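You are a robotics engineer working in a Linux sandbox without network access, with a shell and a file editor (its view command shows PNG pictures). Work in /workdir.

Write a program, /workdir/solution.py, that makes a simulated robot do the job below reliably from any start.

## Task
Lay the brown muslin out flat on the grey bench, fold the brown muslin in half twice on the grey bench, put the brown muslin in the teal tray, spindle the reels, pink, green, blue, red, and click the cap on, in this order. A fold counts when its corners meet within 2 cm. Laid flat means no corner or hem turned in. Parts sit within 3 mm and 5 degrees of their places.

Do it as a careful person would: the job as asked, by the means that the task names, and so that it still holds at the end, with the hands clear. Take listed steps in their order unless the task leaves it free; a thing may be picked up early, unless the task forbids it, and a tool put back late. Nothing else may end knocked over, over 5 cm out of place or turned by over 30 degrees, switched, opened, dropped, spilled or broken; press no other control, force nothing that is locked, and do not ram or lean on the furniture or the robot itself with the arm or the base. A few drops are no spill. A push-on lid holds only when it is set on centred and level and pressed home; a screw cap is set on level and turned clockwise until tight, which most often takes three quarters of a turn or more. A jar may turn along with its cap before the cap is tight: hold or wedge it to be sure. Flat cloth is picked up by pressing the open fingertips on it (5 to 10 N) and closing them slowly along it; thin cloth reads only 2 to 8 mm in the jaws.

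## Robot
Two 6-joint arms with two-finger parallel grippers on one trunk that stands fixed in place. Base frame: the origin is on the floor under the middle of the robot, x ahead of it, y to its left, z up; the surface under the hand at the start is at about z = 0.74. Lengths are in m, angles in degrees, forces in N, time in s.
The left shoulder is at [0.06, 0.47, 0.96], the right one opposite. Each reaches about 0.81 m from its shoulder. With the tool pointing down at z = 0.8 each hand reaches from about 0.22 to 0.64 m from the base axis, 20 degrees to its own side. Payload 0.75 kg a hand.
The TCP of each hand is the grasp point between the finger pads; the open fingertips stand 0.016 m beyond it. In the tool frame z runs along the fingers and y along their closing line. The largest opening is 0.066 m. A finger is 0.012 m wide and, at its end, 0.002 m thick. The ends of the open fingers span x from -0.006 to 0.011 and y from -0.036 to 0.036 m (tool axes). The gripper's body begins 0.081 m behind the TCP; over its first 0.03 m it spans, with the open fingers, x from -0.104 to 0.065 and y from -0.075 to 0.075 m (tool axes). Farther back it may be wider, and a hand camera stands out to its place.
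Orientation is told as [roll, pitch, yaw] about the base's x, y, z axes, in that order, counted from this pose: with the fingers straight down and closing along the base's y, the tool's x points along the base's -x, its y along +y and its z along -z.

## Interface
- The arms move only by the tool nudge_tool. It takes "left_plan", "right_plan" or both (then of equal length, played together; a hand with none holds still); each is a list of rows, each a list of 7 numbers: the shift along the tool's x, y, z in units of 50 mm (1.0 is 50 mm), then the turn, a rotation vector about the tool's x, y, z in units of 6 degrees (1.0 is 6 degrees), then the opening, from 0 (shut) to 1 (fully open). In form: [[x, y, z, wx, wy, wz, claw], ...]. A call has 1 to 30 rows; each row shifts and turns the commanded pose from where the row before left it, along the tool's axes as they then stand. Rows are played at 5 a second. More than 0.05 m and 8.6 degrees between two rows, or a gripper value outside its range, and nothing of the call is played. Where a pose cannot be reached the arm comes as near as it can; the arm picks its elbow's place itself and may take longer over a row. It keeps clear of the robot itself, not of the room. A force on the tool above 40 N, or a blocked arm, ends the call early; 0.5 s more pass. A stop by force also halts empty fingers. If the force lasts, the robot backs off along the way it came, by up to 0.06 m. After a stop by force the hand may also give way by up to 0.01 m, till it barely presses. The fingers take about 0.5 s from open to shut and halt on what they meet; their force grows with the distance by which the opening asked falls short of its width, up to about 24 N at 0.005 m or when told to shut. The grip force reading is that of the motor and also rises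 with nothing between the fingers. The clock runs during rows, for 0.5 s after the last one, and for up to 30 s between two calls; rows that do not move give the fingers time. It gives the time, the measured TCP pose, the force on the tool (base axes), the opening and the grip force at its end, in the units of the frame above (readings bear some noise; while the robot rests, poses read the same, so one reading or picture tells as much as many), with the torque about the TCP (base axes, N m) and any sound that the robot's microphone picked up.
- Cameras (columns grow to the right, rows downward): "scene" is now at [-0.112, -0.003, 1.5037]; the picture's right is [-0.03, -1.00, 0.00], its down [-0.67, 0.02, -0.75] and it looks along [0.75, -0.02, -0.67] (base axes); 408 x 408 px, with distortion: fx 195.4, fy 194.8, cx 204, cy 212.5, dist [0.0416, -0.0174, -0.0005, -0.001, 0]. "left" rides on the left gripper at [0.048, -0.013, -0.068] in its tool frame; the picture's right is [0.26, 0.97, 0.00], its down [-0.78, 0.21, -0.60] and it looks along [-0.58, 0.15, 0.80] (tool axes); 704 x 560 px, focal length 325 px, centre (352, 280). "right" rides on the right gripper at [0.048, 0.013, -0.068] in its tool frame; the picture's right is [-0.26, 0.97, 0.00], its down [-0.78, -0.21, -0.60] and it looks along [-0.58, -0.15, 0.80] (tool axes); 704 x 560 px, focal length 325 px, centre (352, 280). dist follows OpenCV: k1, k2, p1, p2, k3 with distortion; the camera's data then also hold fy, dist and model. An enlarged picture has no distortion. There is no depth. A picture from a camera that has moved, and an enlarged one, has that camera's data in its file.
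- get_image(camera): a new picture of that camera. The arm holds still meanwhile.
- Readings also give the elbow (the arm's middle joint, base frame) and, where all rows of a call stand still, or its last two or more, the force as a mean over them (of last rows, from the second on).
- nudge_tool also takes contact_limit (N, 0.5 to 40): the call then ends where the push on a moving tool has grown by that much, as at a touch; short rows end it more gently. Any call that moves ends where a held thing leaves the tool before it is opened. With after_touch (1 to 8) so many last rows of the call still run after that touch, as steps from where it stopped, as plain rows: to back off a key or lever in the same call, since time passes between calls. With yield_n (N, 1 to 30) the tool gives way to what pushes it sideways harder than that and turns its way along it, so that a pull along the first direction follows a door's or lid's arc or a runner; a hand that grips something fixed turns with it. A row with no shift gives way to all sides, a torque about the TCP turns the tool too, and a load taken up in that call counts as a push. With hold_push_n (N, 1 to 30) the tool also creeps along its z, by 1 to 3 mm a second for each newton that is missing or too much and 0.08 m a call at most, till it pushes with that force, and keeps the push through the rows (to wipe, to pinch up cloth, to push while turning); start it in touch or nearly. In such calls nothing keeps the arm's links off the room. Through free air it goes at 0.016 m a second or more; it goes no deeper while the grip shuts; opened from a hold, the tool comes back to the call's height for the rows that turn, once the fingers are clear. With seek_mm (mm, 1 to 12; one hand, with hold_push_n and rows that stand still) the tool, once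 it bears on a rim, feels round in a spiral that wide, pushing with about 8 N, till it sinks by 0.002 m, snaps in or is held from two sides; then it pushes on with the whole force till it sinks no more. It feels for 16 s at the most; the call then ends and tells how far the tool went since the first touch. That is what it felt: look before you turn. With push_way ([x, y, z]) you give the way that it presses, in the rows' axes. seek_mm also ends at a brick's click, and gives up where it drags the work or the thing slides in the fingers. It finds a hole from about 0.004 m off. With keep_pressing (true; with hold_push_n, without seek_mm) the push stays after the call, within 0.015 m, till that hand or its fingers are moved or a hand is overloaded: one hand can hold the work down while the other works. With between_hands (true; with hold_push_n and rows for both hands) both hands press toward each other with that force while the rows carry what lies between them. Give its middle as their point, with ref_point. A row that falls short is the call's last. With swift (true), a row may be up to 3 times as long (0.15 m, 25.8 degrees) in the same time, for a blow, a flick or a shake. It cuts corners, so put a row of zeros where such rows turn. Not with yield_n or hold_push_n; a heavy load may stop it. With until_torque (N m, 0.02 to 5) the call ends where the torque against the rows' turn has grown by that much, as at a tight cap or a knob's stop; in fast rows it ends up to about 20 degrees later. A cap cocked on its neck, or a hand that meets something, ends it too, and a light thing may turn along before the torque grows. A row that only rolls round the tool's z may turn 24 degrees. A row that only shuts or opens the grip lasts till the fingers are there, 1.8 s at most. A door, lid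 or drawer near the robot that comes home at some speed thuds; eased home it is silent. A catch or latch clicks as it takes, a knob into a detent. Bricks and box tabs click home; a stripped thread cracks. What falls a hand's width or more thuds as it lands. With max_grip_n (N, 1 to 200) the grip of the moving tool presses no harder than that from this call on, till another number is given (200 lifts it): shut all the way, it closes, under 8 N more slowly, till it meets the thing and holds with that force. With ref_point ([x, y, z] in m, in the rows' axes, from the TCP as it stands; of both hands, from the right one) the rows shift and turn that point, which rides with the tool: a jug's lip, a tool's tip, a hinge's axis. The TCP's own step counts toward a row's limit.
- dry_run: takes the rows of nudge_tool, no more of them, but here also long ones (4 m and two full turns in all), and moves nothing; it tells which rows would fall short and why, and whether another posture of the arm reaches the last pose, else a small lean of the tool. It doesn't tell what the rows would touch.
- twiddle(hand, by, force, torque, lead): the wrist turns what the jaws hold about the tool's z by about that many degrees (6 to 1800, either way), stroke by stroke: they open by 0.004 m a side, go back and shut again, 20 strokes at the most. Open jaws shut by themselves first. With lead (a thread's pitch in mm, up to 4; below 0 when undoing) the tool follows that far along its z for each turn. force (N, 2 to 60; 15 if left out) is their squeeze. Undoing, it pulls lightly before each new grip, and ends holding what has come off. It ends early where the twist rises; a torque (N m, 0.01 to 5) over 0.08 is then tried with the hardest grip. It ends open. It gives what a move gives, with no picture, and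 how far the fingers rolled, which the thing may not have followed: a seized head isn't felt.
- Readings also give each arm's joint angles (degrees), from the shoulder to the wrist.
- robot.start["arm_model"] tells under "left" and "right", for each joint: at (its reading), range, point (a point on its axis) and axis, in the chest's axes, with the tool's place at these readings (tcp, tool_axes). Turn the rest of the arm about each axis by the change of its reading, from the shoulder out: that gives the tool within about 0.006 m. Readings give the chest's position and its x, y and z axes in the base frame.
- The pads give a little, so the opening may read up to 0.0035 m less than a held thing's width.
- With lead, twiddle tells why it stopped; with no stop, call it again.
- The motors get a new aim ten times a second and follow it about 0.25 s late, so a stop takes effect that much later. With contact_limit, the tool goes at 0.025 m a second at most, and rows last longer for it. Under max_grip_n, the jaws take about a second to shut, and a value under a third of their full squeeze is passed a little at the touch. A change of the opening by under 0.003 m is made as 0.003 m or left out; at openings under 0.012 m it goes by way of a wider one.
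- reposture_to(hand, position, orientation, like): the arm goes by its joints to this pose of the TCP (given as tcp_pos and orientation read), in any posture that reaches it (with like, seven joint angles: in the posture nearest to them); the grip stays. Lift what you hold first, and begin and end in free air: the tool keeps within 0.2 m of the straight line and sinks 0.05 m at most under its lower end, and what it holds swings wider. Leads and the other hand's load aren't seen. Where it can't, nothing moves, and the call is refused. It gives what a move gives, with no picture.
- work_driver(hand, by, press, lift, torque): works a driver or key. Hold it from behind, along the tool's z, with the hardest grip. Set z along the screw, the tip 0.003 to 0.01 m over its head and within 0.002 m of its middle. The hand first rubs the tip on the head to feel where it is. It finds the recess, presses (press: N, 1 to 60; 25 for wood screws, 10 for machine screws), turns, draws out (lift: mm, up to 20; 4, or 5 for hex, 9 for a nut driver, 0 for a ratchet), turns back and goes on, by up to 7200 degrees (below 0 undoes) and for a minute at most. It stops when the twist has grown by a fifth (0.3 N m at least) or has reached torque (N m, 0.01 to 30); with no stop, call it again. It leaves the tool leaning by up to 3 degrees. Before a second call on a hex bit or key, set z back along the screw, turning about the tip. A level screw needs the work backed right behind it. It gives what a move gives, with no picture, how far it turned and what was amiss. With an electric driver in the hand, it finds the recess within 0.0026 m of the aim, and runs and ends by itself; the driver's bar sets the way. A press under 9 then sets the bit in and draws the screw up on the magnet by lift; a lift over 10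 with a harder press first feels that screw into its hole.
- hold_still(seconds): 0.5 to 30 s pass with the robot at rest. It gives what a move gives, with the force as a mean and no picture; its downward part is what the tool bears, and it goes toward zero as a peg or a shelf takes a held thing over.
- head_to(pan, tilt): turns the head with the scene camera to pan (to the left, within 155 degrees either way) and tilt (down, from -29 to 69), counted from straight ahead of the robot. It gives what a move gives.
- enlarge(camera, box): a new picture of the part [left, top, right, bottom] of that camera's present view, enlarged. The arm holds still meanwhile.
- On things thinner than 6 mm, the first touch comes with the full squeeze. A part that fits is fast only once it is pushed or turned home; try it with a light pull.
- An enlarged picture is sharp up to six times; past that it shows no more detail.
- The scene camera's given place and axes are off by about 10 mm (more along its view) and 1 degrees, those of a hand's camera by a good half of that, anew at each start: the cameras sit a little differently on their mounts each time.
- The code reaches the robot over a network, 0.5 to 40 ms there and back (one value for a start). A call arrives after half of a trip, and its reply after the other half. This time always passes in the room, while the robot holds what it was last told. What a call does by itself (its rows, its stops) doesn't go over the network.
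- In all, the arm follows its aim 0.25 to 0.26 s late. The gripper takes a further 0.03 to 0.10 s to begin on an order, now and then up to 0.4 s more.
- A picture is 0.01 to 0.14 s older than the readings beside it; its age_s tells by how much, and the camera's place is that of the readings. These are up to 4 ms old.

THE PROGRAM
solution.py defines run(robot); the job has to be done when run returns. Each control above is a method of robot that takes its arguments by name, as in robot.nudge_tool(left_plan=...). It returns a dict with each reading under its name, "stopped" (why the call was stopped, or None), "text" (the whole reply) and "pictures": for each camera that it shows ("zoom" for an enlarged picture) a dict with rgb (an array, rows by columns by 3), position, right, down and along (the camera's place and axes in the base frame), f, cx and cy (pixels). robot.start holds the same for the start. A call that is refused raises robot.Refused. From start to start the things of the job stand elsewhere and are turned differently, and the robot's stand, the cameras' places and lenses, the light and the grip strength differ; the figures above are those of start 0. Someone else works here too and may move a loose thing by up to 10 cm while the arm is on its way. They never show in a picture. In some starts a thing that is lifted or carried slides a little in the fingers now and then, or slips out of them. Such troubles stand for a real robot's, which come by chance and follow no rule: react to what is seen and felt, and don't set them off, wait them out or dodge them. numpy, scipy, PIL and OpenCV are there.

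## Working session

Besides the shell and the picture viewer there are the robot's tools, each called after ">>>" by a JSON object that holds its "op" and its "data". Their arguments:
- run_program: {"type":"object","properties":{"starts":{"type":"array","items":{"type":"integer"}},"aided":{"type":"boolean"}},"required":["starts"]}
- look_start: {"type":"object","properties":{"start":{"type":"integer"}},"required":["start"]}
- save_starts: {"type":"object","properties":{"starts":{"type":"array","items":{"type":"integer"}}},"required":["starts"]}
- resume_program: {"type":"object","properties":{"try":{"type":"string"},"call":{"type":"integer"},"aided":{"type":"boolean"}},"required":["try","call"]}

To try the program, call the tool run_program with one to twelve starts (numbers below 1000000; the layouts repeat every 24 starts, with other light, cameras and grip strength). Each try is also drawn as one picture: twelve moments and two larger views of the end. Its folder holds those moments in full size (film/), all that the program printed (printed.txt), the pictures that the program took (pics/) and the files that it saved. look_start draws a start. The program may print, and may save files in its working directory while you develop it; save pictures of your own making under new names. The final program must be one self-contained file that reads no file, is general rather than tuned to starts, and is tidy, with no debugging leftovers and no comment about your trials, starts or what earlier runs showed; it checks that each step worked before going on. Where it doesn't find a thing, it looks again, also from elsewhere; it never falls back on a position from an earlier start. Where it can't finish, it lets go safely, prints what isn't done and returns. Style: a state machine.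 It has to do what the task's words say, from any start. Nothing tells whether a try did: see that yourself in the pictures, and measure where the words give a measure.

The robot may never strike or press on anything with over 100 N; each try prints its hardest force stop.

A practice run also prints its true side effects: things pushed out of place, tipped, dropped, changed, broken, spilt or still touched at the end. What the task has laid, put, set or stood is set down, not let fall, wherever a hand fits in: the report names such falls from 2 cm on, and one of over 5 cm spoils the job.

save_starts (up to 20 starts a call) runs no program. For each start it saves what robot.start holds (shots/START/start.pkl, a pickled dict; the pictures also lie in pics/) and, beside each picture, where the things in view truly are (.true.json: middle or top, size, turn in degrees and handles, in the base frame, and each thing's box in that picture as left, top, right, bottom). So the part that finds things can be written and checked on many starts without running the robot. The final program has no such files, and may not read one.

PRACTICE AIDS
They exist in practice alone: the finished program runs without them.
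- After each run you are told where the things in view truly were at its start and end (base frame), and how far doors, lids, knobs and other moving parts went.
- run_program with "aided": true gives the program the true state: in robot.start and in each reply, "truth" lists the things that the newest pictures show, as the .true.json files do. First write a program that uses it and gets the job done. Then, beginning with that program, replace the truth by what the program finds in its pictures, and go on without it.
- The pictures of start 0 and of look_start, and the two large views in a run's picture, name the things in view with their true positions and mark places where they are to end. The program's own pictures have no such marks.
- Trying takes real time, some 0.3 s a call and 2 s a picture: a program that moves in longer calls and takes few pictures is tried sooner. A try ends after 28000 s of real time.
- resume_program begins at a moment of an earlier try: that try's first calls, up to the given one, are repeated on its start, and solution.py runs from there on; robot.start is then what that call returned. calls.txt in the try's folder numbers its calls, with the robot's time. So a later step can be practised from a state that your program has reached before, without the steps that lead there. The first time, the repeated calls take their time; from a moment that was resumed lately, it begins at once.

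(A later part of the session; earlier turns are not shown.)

View /workdir/view/b.png

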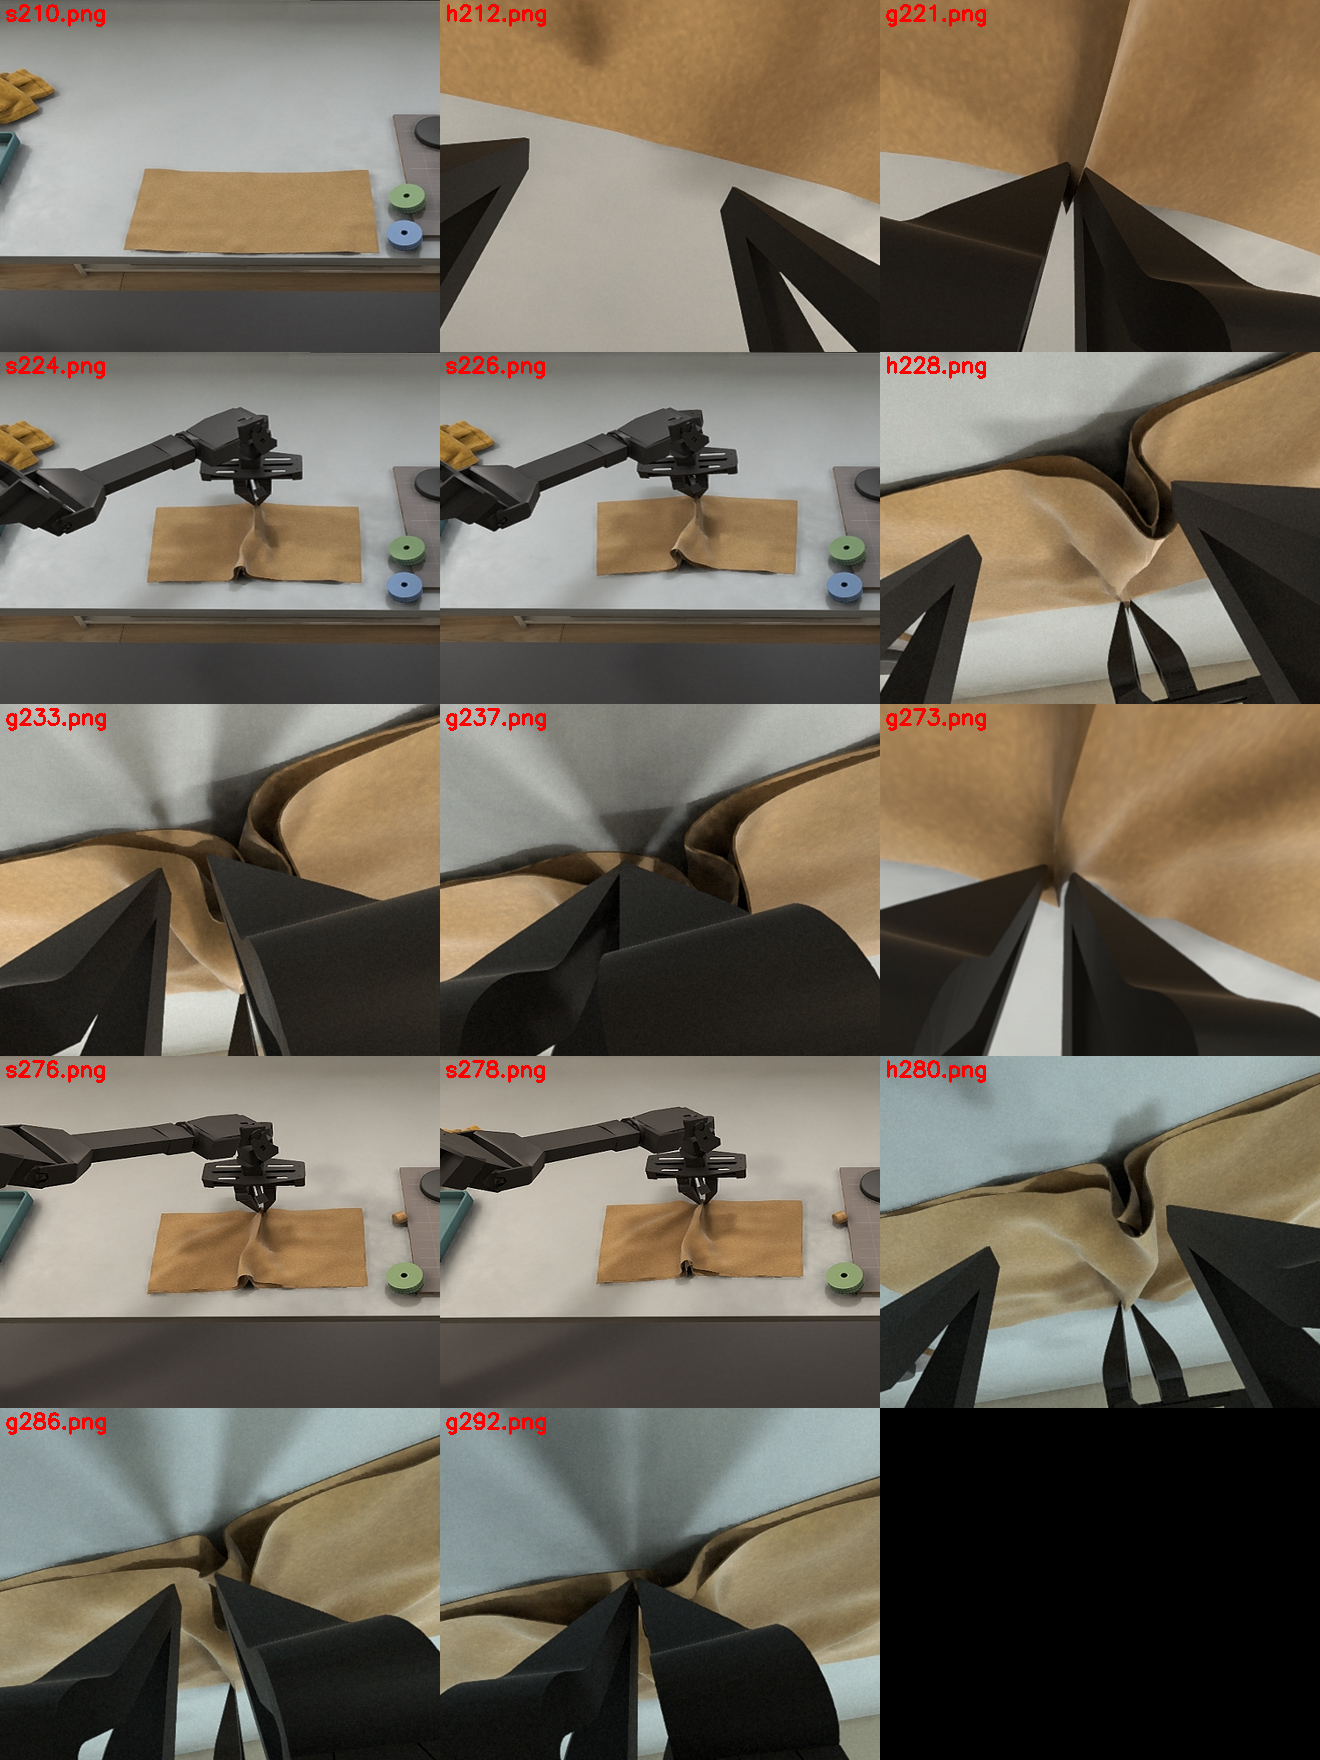

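View /workdir/view/a.png

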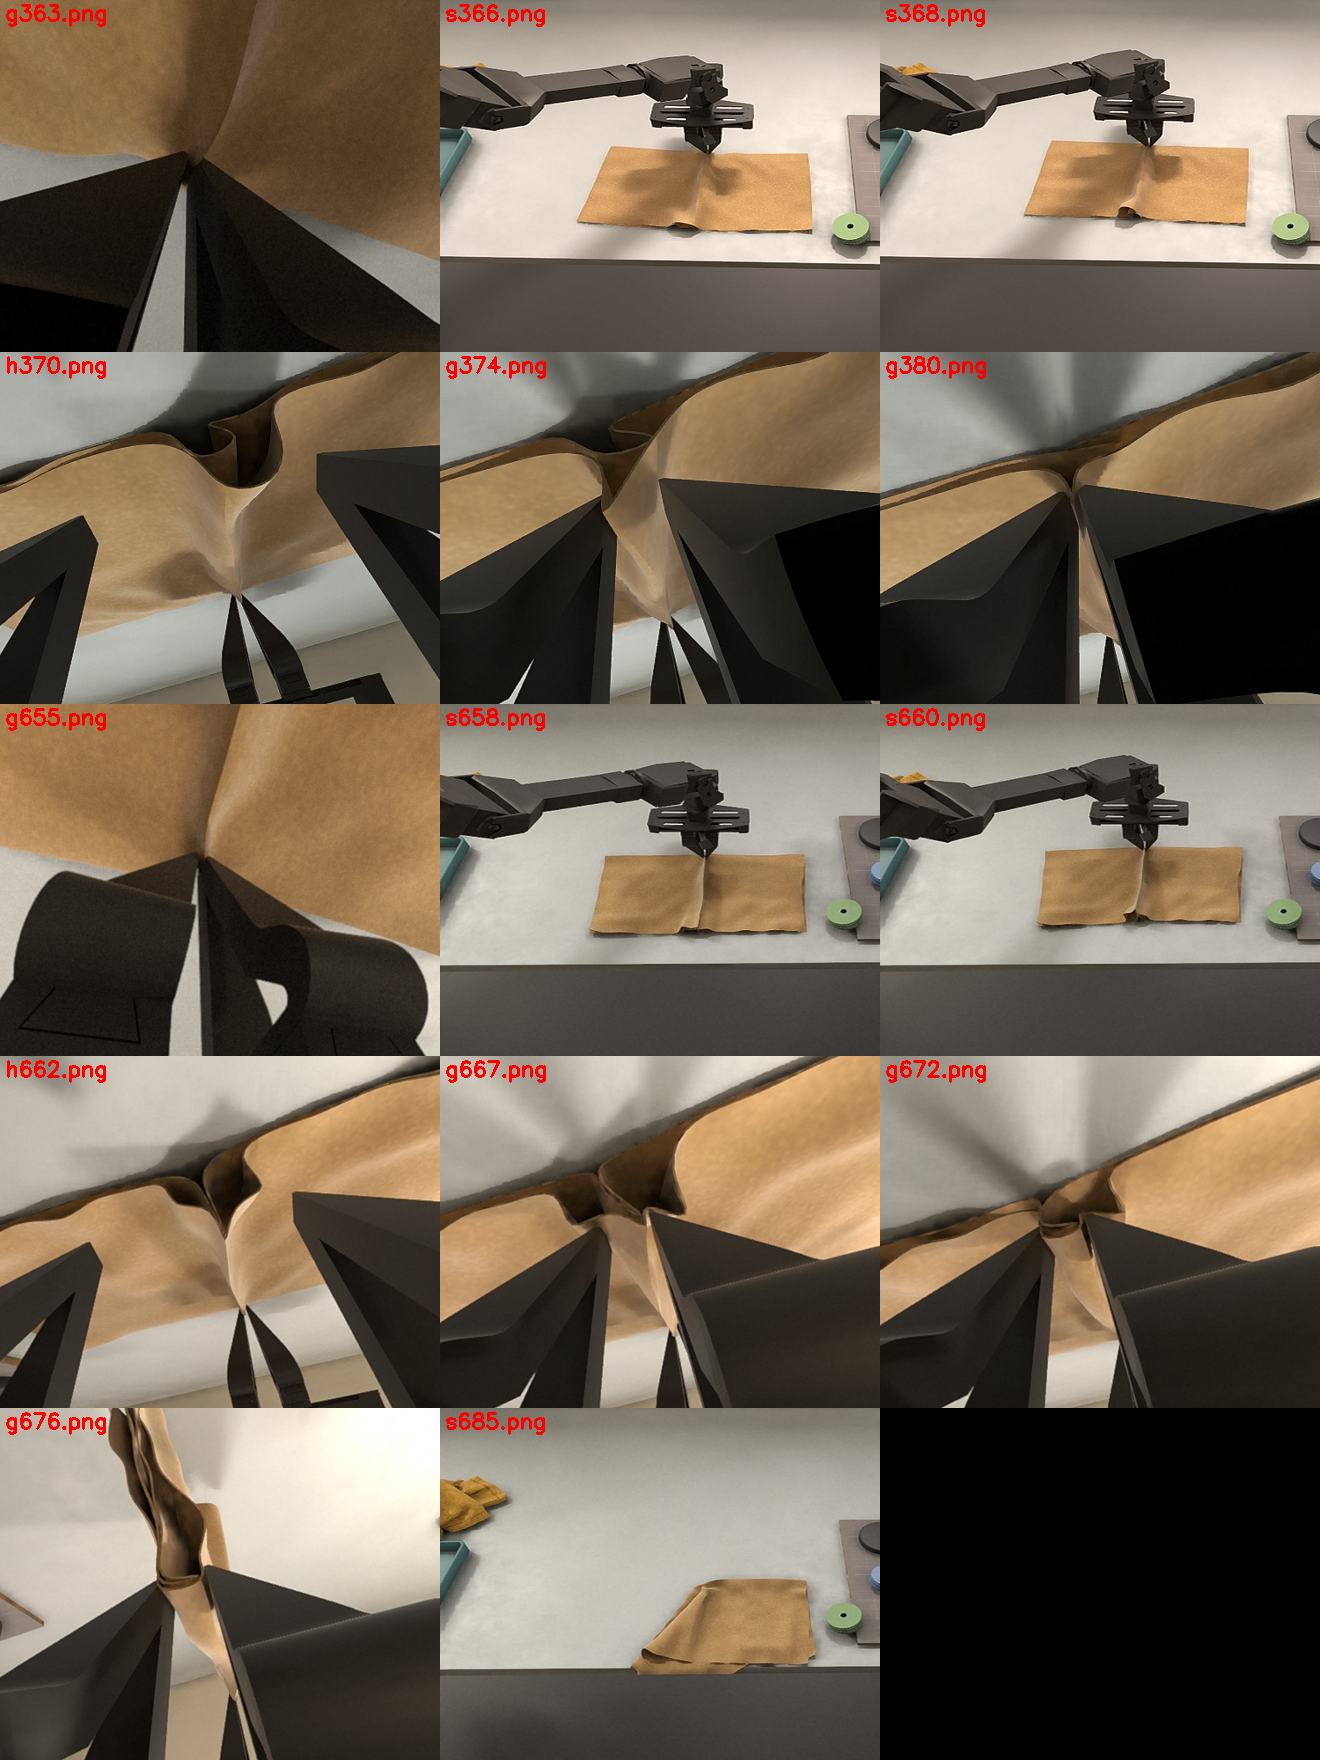

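```bash
cd /workdir; for d in $(ls -d runs/1[1-4][0-9]_start* | sort); do n=${d:5:3}; if [ $n -ge 116 ] && [ $n -le 144 ]; then echo "$d $(head -1 $d/log.txt | cut -c1-90) | $(cut -d' ' -f1-3 $d/ck.txt 2>/dev/null | tr '\n' ';')"; fi; done; sed -n 25,60p src/a_geometry.py; cat dev/t46.py; cat dev/ed.py; cat dev/mock.py
```

```text
runs/116_start12 restore /workdir/runs/115_start12/ck_0312_fold_twice.pkl 0.0011 | 362 fetch_tray 556.6;
runs/117_start12 restore /workdir/runs/115_start12/ck_0312_fold_twice.pkl 0.0011 | 373 spread 561.0;
runs/118_start12 restore /workdir/runs/115_start12/ck_0312_fold_twice.pkl 0.0011 | 365 fetch_tray 559.7;
runs/119_start12 restore /workdir/runs/115_start12/ck_0312_fold_twice.pkl 0.0011 | 314 spread 508.4;
runs/120_start12 restore /workdir/runs/115_start12/ck_0312_fold_twice.pkl 0.0011 | 314 spread 506.6;
runs/121_start12 restore /workdir/runs/115_start12/ck_0312_fold_twice.pkl 0.0011 | 342 spread 555.2;
runs/122_start12 restore /workdir/runs/115_start12/ck_0312_fold_twice.pkl 0.0011 | 321 spread 523.7;
runs/123_start12 restore /workdir/runs/115_start12/ck_0312_fold_twice.pkl 0.0011 | 
runs/124_start12 restore /workdir/runs/115_start12/ck_0312_fold_twice.pkl 0.0011 | 338 spread 551.8;
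runs/125_start12 restore /workdir/runs/115_start12/ck_0312_fold_twice.pkl 0.0011 | 357 gripped2 574.5;373 fetch_tray 604.5;
runs/126_start12 restore /workdir/runs/115_start12/ck_0312_fold_twice.pkl 0.0011 | 347 spread 544.9;
runs/127_start12 restore /workdir/runs/115_start12/ck_0312_fold_twice.pkl 0.0011 | 358 spread 573.5;
runs/128_start12 restore /workdir/runs/115_start12/ck_0312_fold_twice.pkl 0.0011 | 354 gripped2 562.2;377 fetch_tray 612.0;
runs/129_start12 restore /workdir/runs/115_start12/ck_0312_fold_twice.pkl 0.0011 | 351 fetch_tray 549.9;
runs/130_start12 restore /workdir/runs/115_start12/ck_0312_fold_twice.pkl 0.0011 | 354 fetch_tray 550.9;
runs/131_start12 restore /workdir/runs/115_start12/ck_0312_fold_twice.pkl 0.0011 | 355 fetch_tray 554.0;
runs/132_start12 restore /workdir/runs/115_start12/ck_0312_fold_twice.pkl 0.0011 | 339 gripped2 531.9;349 fetch_tray 552.0;350 move_tray_aside 552.0;
runs/133_start12 restore /workdir/runs/115_start12/ck_0312_fold_twice.pkl 0.0011 | 387 fetch_tray 599.7;
runs/134_start12 restore /workdir/runs/115_start12/ck_0312_fold_twice.pkl 0.0011 | 360 fetch_tray 548.9;
runs/135_start12 restore /workdir/runs/115_start12/ck_0312_fold_twice.pkl 0.0011 | 333 spread 537.0;
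runs/136_start12 restore /workdir/runs/115_start12/ck_0312_fold_twice.pkl 0.0011 | 358 fetch_tray 555.0;
runs/137_start12 restore /workdir/runs/115_start12/ck_0312_fold_twice.pkl 0.0011 | 368 fetch_tray 570.6;
runs/138_start12 restore /workdir/runs/115_start12/ck_0312_fold_twice.pkl 0.0011 | 356 fetch_tray 557.7;
runs/139_start12 restore /workdir/runs/115_start12/ck_0312_fold_twice.pkl 0.0011 | 340 gripped2 537.3;350 fetch_tray 557.4;361 fetch_tray 573.9;363 stow 573.9;396 check_tray 614.5;398 fetch_tray 614.5;400 stow 614.5;441 check_tray 661.7;443 fetch_tray 661.7;455 fetch_tray 674.3;457 stow 674.3;492 gripped3 707.0;496 check_tray 715.8;498 fetch_tray 715.8;500 stow 715.8;528 gripped3 747.5;538 check_tray 766.5;540 move_tray_aside 766.5;
runs/140_start12 restore /workdir/runs/139_start12/ck_0361_fetch_tray.pkl 0.0022 | 
runs/141_start12 restore /workdir/runs/139_start12/ck_0361_fetch_tray.pkl 0.0022 | 363 stow 573.9;381 check_tray 600.4;
runs/142_start12 restore /workdir/runs/141_start12/ck_0363_stow.pkl 0.0022 | 404 check_tray 619.5;
runs/143_start12 restore /workdir/runs/141_start12/ck_0363_stow.pkl 0.0022 | 401 check_tray 626.5;
runs/144_start12 restore /workdir/runs/141_start12/ck_0363_stow.pkl 0.0022 | 400 check_tray 620.8;
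FINGERTIP_HALF_WIDTH = 0.005
# Outline edges of the finger on the tool's +y side with the jaws shut: back, tip and inner edge.
FINGER_EDGES = np.array([[[0.00812, 0.00124, 0.0164], [0.01425, 0.01506, -0.0146]],
                         [[0.00800, -0.00005, 0.0153], [-0.00160, -0.00032, 0.0147]],
                         [[-0.00104, -0.00026, 0.0164], [-0.01607, 0.00395, -0.0246]]])
# The gripper's rail, the two housings that stand out from it, and the wrist, as boxes in the tool frame.
HAND_BOXES = (((-0.025, 0.03), (-0.078, 0.078), (-0.11, -0.07)), ((-0.108, -0.03), (-0.03, 0.03), (-0.125, -0.075)),
              ((0.03, 0.066), (-0.026, 0.026), (-0.085, -0.055)), ((-0.03, 0.03), (-0.03, 0.03), (-0.2, -0.11)))
HAND_BODY = np.array([point for box in HAND_BOXES
                      for point in itertools.product(*(np.linspace(a, b, 2 + int((b - a) / 0.015)) for a, b in box))])
PLATFORM_EDGE = np.array([0.163, 0.882])        # x and z of the upper front edge of the robot's platform

BENCH_Z = 0.74
BOARD_SIZE = np.array([0.30, 0.19])
BOARD_Z = BENCH_Z + 0.009
TRAY_SIZE, TRAY_HEIGHT, TRAY_FLOOR = 0.25, 0.03, 0.005
TRAY_WITHIN_REACH = 0.33                        # x of the tray's middle, when both hands are to reach into it
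REEL_RADIUS = {"pink": 0.028, "green": 0.026, "blue": 0.024, "red": 0.022}   # in spindling order
REEL_HEIGHT, REEL_BORE = 0.022, 0.0047
CAP_RADIUS, CAP_HEIGHT, CAP_BORE = 0.011, 0.017, 0.004
SPINDLE_HEIGHT, ROD_RADIUS = 0.112, 0.004
SPINDLE_FOOT_HEIGHT, SPINDLE_FOOT_RADIUS = 0.014, 0.042
CLOTH_SIDE = 0.352


class Trouble(Exception):
    """A step did not work; the state machine decides how to go on."""


# ---------------------------------------------------------------- geometry

def norm(v):
    return float(np.linalg.norm(v))


def unit(v):
def STOP(job,t): return job.state not in ('stow','fetch_tray') or t>5
def _pop():
    L=open('/workdir/dev/queue.txt').read().splitlines(); open('/workdir/dev/queue.txt','w').write('\n'.join(L[1:])); return eval('dict('+L[0]+')')
def pk(rig,tag):
    rig.call('get_image',camera='scene'); c=tcorners(rig); log('>>',tag,*[f3((c[i]-c[2])*1000,0) for i in (0,1,3)],f3(c[2]),'top',TRUTH['brown muslin']['top_z'],'tray',f3(gauge(rig,TRUTH['teal tray']['centre'])))
def stow2(self, sheet, tray):
    V=dict(opening=0.03,bite=0.021,side=0.022,press=4.0,tilt=10,rb=0.015,ro=0.05,turn=40,order=('left','right')); V.update(_pop()); log(V); rig=self.rig
    _, far_right, far_left, _ = (tip.corner for tip in sheet.corners())
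    along = unit(far_left - far_right); inward=perp(along)
    spot=far_left+(V['bite']-V['opening']/2) * inward - V['side'] * along
    grips = {'left': Grip('edge',far_left,spot,reachable_pose(rig,'left',at_height(spot,BENCH_Z+0.003),tilted(pointing(heading(along)),-V['tilt']))[1],V['opening']),
             'right': Grip('across',far_right,far_right+V['rb']*unit(along+inward),pointing(heading(along)+V['turn'],26),V['ro'])}
    if V.get('rt'): grips['right']=Grip('edge',far_right,far_right+V['rb']*inward+0.016*along,tilted(pointing(heading(along),24),-V['rt']),V['ro'])
    self.hover(grips)
    for hand in V['order']:
        grip=grips[hand]
        near, side = self.see_close(hand, grip.target), -SIDE[hand] * along
        shift=near.edge_shift(grip.target + 0.025 * side, inward, 0.0, 0.02) + near.edge_shift(grip.target + 0.03 * inward, side, 0.0, 0.02)
        spot=grip.spot+shift; press=V['press']; w=grip.opening; down=bench_pose(spot,grip.axes,w/2*abs(grip.axes[2,1]))
        rig.move({hand: bench_pose(spot, grip.axes, 0.02)}, within=0.002, opening={hand: w})
        rig.follow({hand: [down, rig.arms[hand].pressing_pose(*down, -0.7 * press * UP)]}, step=0.008, pressing=True)
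        rig.set_jaws({hand: w}, rows=2, **pushing_down(rig, hand, press))
        log(' pressed',f3(spot),f3(shift),st(rig,hand)); save(f'g{rig.ncall:03d}', rig.look(hand))
        rig.set_jaws({hand:0.0},rows=2+int(w/0.007),**pushing_down(rig, hand, press))
        log(' shut',st(rig,hand)); save(f'g{rig.ncall:03d}', rig.look(hand))
        rig.follow({hand: [bench_pose(spot, grip.axes, u) for u in (0,0.015)]}, step=0.012)
        log(' up',st(rig,hand)); save(f'g{rig.ncall:03d}', rig.look(hand))
        pk(rig,hand)
    self.drape_square(((0.01, 0.05), (0.05, 0.13), (0.1, 0.23)), tray[:2] - (TRAY_SIZE / 2, 0.015), TRAY_DRAPE)
    self.is_folded(self.see_in_tray(tray),2)
Muslin.lay_in_tray=stow2
def peek(rig,tag,*a): pk(rig,tag)
def sub(f,a,b,n=1):
    s=open(f).read(); assert s.count(a)>=1,(f,a); assert n==0 or s.count(a)==n,(f,a,s.count(a)); open(f,'w').write(s.replace(a,b))
def cut(f,a,b,new):
    s=open(f).read(); i=s.index(a); j=s.index(b,i) if b else len(s); open(f,'w').write(s[:i]+new+s[j:])
A,B,C,D,E,F,G,H,Y=['/workdir/src/'+x+'.py' for x in 'a_geometry b_rig c_vision d_calibration e_handling f_parts g_muslin h_spindle y_job'.split()]
# kinematic stand-in for smoke tests: python dev/mock.py after a debug build
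import os,sys,glob
os.makedirs('/tmp/mock_start0',exist_ok=True); os.chdir('/tmp/mock_start0')
exec(open('/workdir/solution.py').read())
_LOG[0]=sys.stdout
def save(*a): pass
def checkpoint(*a): pass
def snap(*a): pass
def peek(*a): pass
class Fake:
    class Refused(Exception): pass
    def __init__(s,reading): s.r=dict(reading); s.width={'left':0.002,'right':0.002}
    def nudge_tool(s,left_plan=None,right_plan=None,**k):
        for h,plan in (('left',left_plan),('right',right_plan)):
            if plan is None: continue
            p,a=read_pose(s.r,h)
            for row in plan:
                row=np.array(row); assert norm(row[:3])<=1.0001 and norm(row[3:6])*6<=8.6 and 0<=row[6]<=1,row
                p=p+a@row[:3]*0.05; a=a@turn(np.radians(row[3:6]*6)); s.r['time_s']=round(s.r['time_s']+0.2,1)
            s.r[h+'_tcp_pos']=p; s.r[h+'_orientation']=Rotation.from_matrix(a@FINGERS_DOWN.T).as_euler('xyz',degrees=True); s.r[h+'_opening']=max(row[6]*0.066,s.width[h])
        s.r['stopped']=None; s.r['text']=''; return dict(s.r)
def load(d,k=0):
    job=Job.__new__(Job); state,T=_U(open(sorted(glob.glob(d+'/ck_*.pkl'))[k],'rb')).load(); job.__dict__.update(state); job.rig.robot=Fake(job.rig.reading); JOB[0]=job; return job
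def view(f):
    D,T=pickle.load(open(f,'rb')); v=View.__new__(View); v.__dict__=D; return v
```

```bash
cd /workdir; sed -n 150,348p src/c_vision.py; grep -h "open " runs/145_start17/log.txt | awk '{print $(NF-2), $NF}' | tr '\n' ';'
```

```text
        inside, around = (cv2.fillPoly(np.zeros((2 * half + 1,) * 2, np.float32), [np.round(
            rectangle((half, half), (size + grow) / chart.cell, yaw)).astype(np.int32)], 1) for grow in (0, 0.03))
        fit = np.where(allowed, cv2.filter2D(np.float32(score), -1, 2 * inside - around, borderType=0), -np.inf)
        if fit.max() > best[0]:
            best = fit.max(), np.r_[chart.to_bench(np.unravel_index(fit.argmax(), fit.shape)[::-1]), yaw]
    return best[1]


def guess_tray(view):
    """Middle and yaw of the tray, roughly."""
    chart = Chart((0.15, -0.2), (0.9, 0.8), 0.004)
    hsv = chart.draw(view, hsv_of(view.rgb, bench_grey(view)), BENCH_Z + TRAY_HEIGHT)
    teal = colour_mask(hsv, "teal")
    if teal.sum() * chart.cell ** 2 < 0.15 * TRAY_SIZE ** 2:
        raise Trouble("the tray is not in sight")
    grey = (hsv[..., 2] > 0.6) & (hsv[..., 1] < 0.1)
    return best_rectangle(chart, teal - 1.0 * grey, np.full(2, TRAY_SIZE), np.arange(-45, 45, 2.0))


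def tray_edges(tray):
    return polygon_edges(rectangle(tray[:2], np.full(2, TRAY_SIZE), tray[2]), BENCH_Z + TRAY_HEIGHT, 10, 0.025)


def find_tray(view):
    """Middle and yaw of the tray, by the rims of the walls whose inside shows."""
    tray, image = guess_tray(view), tealness(view)
    for reach in (8, 4, 2):
        points, tangents = tray_edges(tray)
        inner = ~faces(view, points, tangents)
        uv, across, found = find_edges(view, points, tangents, reach, None, image, inner)
        spread, start = np.array([0.01, 0.01, 3.0]), tray
        tray = least_squares(lambda x: np.r_[np.sum((view.project(tray_edges(x)[0]) - uv) * across, 1)[found & inner],
                                             (x - start) / spread], start, x_scale=spread, loss="soft_l1").x
    return np.r_[tray[:2], wrap(tray[2], 90)]


def find_reel_hole(view, hsv, name, near=None, within=None):
    """The pixel of the hole in the top of the reel of that colour, or None."""
    for mask, area, centre in blobs(closed(opened(colour_mask(hsv, name), 1), 1), 30):
        spot = view.on_level(centre, BOARD_Z + REEL_HEIGHT) if near is None else near
        if view.ray(centre)[2] > -0.1 and near is None:
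            continue
        radius = REEL_RADIUS[name] * view.focal[0] / view.depth(spot)
        if not 0.3 < area / (np.pi * radius ** 2) < 2.6 or (near is None and not on_bench(spot)):
            continue
        if near is not None and norm(view.project(near) - centre) > within * radius / REEL_RADIUS[name]:
            continue
        body = cv2.erode(filled(mask, outline(mask)), disc(1))
        face = np.percentile(hsv[..., 2][mask > 0], 70)
        for hole, size, middle in blobs(body & (hsv[..., 2] < 0.55 * face), 3):
            ring = (cv2.dilate(hole, disc(max(3, int(radius / 5)))) > 0) & (cv2.dilate(hole, disc(2)) == 0)
            if 0.005 < size / (np.pi * radius ** 2) < 0.1 and np.mean(hsv[..., 2][ring] > 0.75 * face) > 0.9:
                rows, columns = np.nonzero(cv2.dilate(hole, disc(2)))
                weight = np.clip(0.85 - hsv[rows, columns, 2] / face, 0, 0.35)
                return np.array([columns @ weight, rows @ weight]) / weight.sum()
    return None


def guess_reels(view):
    """Where the reels lie, roughly, by their colours."""
    hsv, places = hsv_of(view.rgb, bench_grey(view)), {}
    for name, radius in REEL_RADIUS.items():
        for _, area, centre in blobs(closed(opened(colour_mask(hsv, name), 1), 1), 12):
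            spot = view.on_level(centre, BOARD_Z + REEL_HEIGHT / 2)
            if on_bench(spot) and 0.3 < area / (np.pi * (radius * view.focal[0] / view.depth(spot)) ** 2) < 2.6:
                places.setdefault(name, spot)
    return places


def on_bench(point):
    """Whether a point lies on the part of the bench where the things of the job can be."""
    return 0.18 < point[0] < 0.85 and -0.65 < point[1] < 0.65


def guess_spindle(view, board):
    """Where the spindle stands, roughly: its foot is the dark disc on the board."""
    chart = Chart(board[:2] - 0.22, board[:2] + 0.22, 0.002)
    hsv = chart.draw(view, hsv_of(view.rgb, bench_grey(view)), BOARD_Z + 0.008)
    on_board = filled(np.zeros(chart.shape, np.uint8), chart.to_cells(rectangle(board[:2], BOARD_SIZE, board[2])))
    dark = ((hsv[..., 2] < 0.5) & (hsv[..., 1] < 0.25)).astype(np.float32) * on_board
    foot = disc(round(SPINDLE_FOOT_RADIUS / chart.cell)).astype(np.float32)
    fit = cv2.filter2D(dark, -1, foot / foot.sum(), borderType=0)
    if fit.max() < 0.3:
        raise Trouble("the spindle is not in sight")
    return chart.to_bench(np.unravel_index(fit.argmax(), fit.shape)[::-1])


def fit_line(points):
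    """A point on the line through the points, and its direction from the first toward the last."""
    way = np.linalg.svd(points - points.mean(0), full_matrices=False)[2][0]
    return points.mean(0), way * np.sign(way @ (points[-1] - points[0]))


def meeting_point(first, second):
    (a, u), (b, v) = first, second
    return a + u * ((b - a) @ perp(v)) / (u @ perp(v) + 1e-9)


Tip = namedtuple("Tip", "index point inward angle crooked blunt corner")


class Sheet:
    """The outline of the muslin on the bench, as one picture shows it."""

    STEP = 0.002

    def __init__(self, view, chart, near, least, floor=0.0):
        self.view, self.chart = view, chart
        hsv = chart.draw(view, hsv_of(view.rgb, view.grey), BENCH_Z + floor + 0.002)
        parts = blobs(closed(opened(colour_mask(hsv, "brown"), 1), 2), least / chart.cell ** 2)
        parts = [part for part in parts if np.median(hsv[..., 1][part[0] > 0]) < 0.64]
        if not parts:
            raise Trouble("the muslin is not in sight")
        mask = min(parts, key=lambda part: norm(chart.to_bench(part[2]) - near[:2]) / np.sqrt(part[1]))[0]
        self.mask = filled(mask, outline(mask))
        self.share = self.mask.sum() * (chart.cell / CLOTH_SIDE) ** 2
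        self.middle = chart.to_bench(np.argwhere(self.mask).mean(0)[::-1])
        self.depth = cv2.distanceTransform(np.pad(self.mask, 1), cv2.DIST_L2, 5) * chart.cell
        edge = chart.to_bench(outline(self.mask)[::-1])
        edge = sum(np.roll(edge, k, 0) for k in (-1, 0, 1)) / 3
        run = np.r_[0, np.cumsum(np.linalg.norm(np.diff(edge, axis=0), axis=1))]
        self.edge = np.stack([np.interp(np.arange(0, run[-1], self.STEP), run, edge[:, k]) for k in (0, 1)], -1)

    def inside(self, points):
        """How far inside the outline the points lie; 0 outside."""
        return sample(self.depth, self.chart.to_cells(points).reshape(len(points), -1, 2) + 1).reshape(points.shape[:-1])

    def arc(self, first, last):
        """The outline between two of its points, anticlockwise."""
        return self.edge[np.arange(first, first + (last - first) % len(self.edge) + 1) % len(self.edge)]

    def beside(self, index, run):
        """The point of the outline that far anticlockwise from one of its points."""
        return self.edge[(index + round(run / self.STEP)) % len(self.edge)]

    def tip_at(self, index, span=0.05):
        """The shape of the outline round one of its points; blunt is how far it falls short of a sharp corner."""
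        count = round(span / self.STEP)
        sides = self.arc(index + count // 5, index + count), self.arc(index - count, index - count // 5)[::-1]
        lines = [fit_line(side) for side in sides]
        corner = meeting_point(*lines)
        crooked = max(np.abs((side - point) @ perp(way)).max() for side, (point, way) in zip(sides, lines))
        inward = unit(perp(lines[0][1] - lines[1][1]))
        return Tip(index, self.edge[index], inward, (heading(lines[1][1]) - heading(lines[0][1])) % 360, crooked,
                   np.linalg.norm(self.edge - corner, axis=1).min() * (self.inside(corner[None])[0] == 0), corner)

    def tip_toward(self, degrees, span=0.05):
        return self.tip_at(int(np.argmax(self.edge @ toward(degrees))), span)

    def tips(self, span=0.04):
        """The places where the outline juts out."""
        count = round(span / self.STEP)
        ahead, behind = (unit(np.roll(self.edge, k, 0) - self.edge) for k in (-count, count))
        angles = np.degrees(np.arctan2(np.sum(perp(ahead) * behind, 1), np.sum(ahead * behind, 1))) % 360
        sharpest = np.min([np.roll(angles, k) for k in range(-count // 2, count // 2 + 1)], 0)
        return [self.tip_at(i, 1.25 * span) for i in np.nonzero((angles < 145) & (angles <= sharpest))[0]]

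    def corners(self, span=0.05):
        """The near right, far right, far left and near left corner of a roughly rectangular outline."""
        yaw = wrap(cv2.minAreaRect(np.float32(self.edge))[2], 90)
        return [self.tip_toward(yaw + way, span) for way in (-135, -45, 45, 135)]

    def edge_shift(self, point, inward, least, most):
        """How far an edge lies from that point, judged by its parts from least to most to both sides of it."""
        aside, depth = np.abs((self.edge - point) @ perp(inward)), (self.edge - point) @ inward
        near = (aside >= least) & (aside < most) & (np.abs(depth) < 0.025)
        if near.sum() * self.STEP < most - least:
            raise Trouble("the muslin's edge is not where it was seen")
        return np.percentile(depth[near], 70) * inward

    def pinch_spot(self, target, yaw, opening, margin=0.005):
        """The spot nearest to the target where both open fingertips stand on the cloth, or None."""
        spots = target + np.stack(np.meshgrid(*[np.arange(-0.08, 0.08, 0.002)] * 2), -1).reshape(-1, 2)
        pads = [a * FINGERTIP_HALF_WIDTH * toward(yaw) + b * (opening / 2 + 0.001) * perp(toward(yaw))
                for a in (1, -1) for b in (1, 0, -1)]
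        spots = spots[np.min([self.inside(spots + pad) for pad in pads], 0) >= margin]
        return spots[np.argmin(np.linalg.norm(spots - target, axis=1))] if len(spots) else None

    def straddle_spot(self, tip, yaw, opening, bite):
        """The spot where the open fingertips stand on the bench with a tip between them, or None.

        bite is how far a square corner would stick out beyond the fingers."""
        inward = toward(yaw) * np.sign(toward(yaw) @ tip.inward)
        along, across = np.arange(-0.012, 0.05, 0.001), np.arange(-0.042, 0.042, 0.001)
        cloth = self.inside(tip.point + along[:, None, None] * inward + across[:, None] * perp(inward)) > self.chart.cell / 2
        row = int(np.searchsorted(np.cumsum(cloth.sum(1)) * 1e-6, bite ** 2))
        if not 12 < row < 46:
            return None
        taken, band = across[cloth[row]], across[cloth[row - 6:row + 7].any(0)]
        spare = (opening - np.ptp(band)) / 2 - 0.003
        if spare < 0:
            return None
        middle = (band[0] + band[-1]) / 2
        return tip.point + along[row] * inward + np.clip(taken.mean(), middle - spare / 2, middle + spare / 2) * perp(inward)


def corner_doubt(tip):
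    """Near 0 for a tip that looks like a square corner lying flat."""
    return min(abs(tip.angle - 90) / 25, 2.0) + min(tip.crooked / 0.004, 1.5) + min(tip.blunt / 0.008, 1.5)
0.22 0.801;0.2 0.806;0.2 0.806;0.24 0.856;0.7 0.766;0.79 0.764;0.79 0.771;0.98 0.748;0.98 0.748;0.5 0.747;0.45 0.779;0.44 0.788;0.44 0.775;0.28 0.863;0.28 0.78;0.35 0.764;0.4 0.863;0.49 0.767;0.37 0.772;0.33 0.864;0.38 0.771;0.67 0.768;0.77 0.77;0.95 0.759;0.96 0.759;0.65 0.765;0.76 0.783;0.96 0.749;0.96 0.749;0.49 0.755;0.45 0.776;0.26 0.752;0.26 0.752;0.26 0.752;0.26 0.752;0.25 0.76;
```

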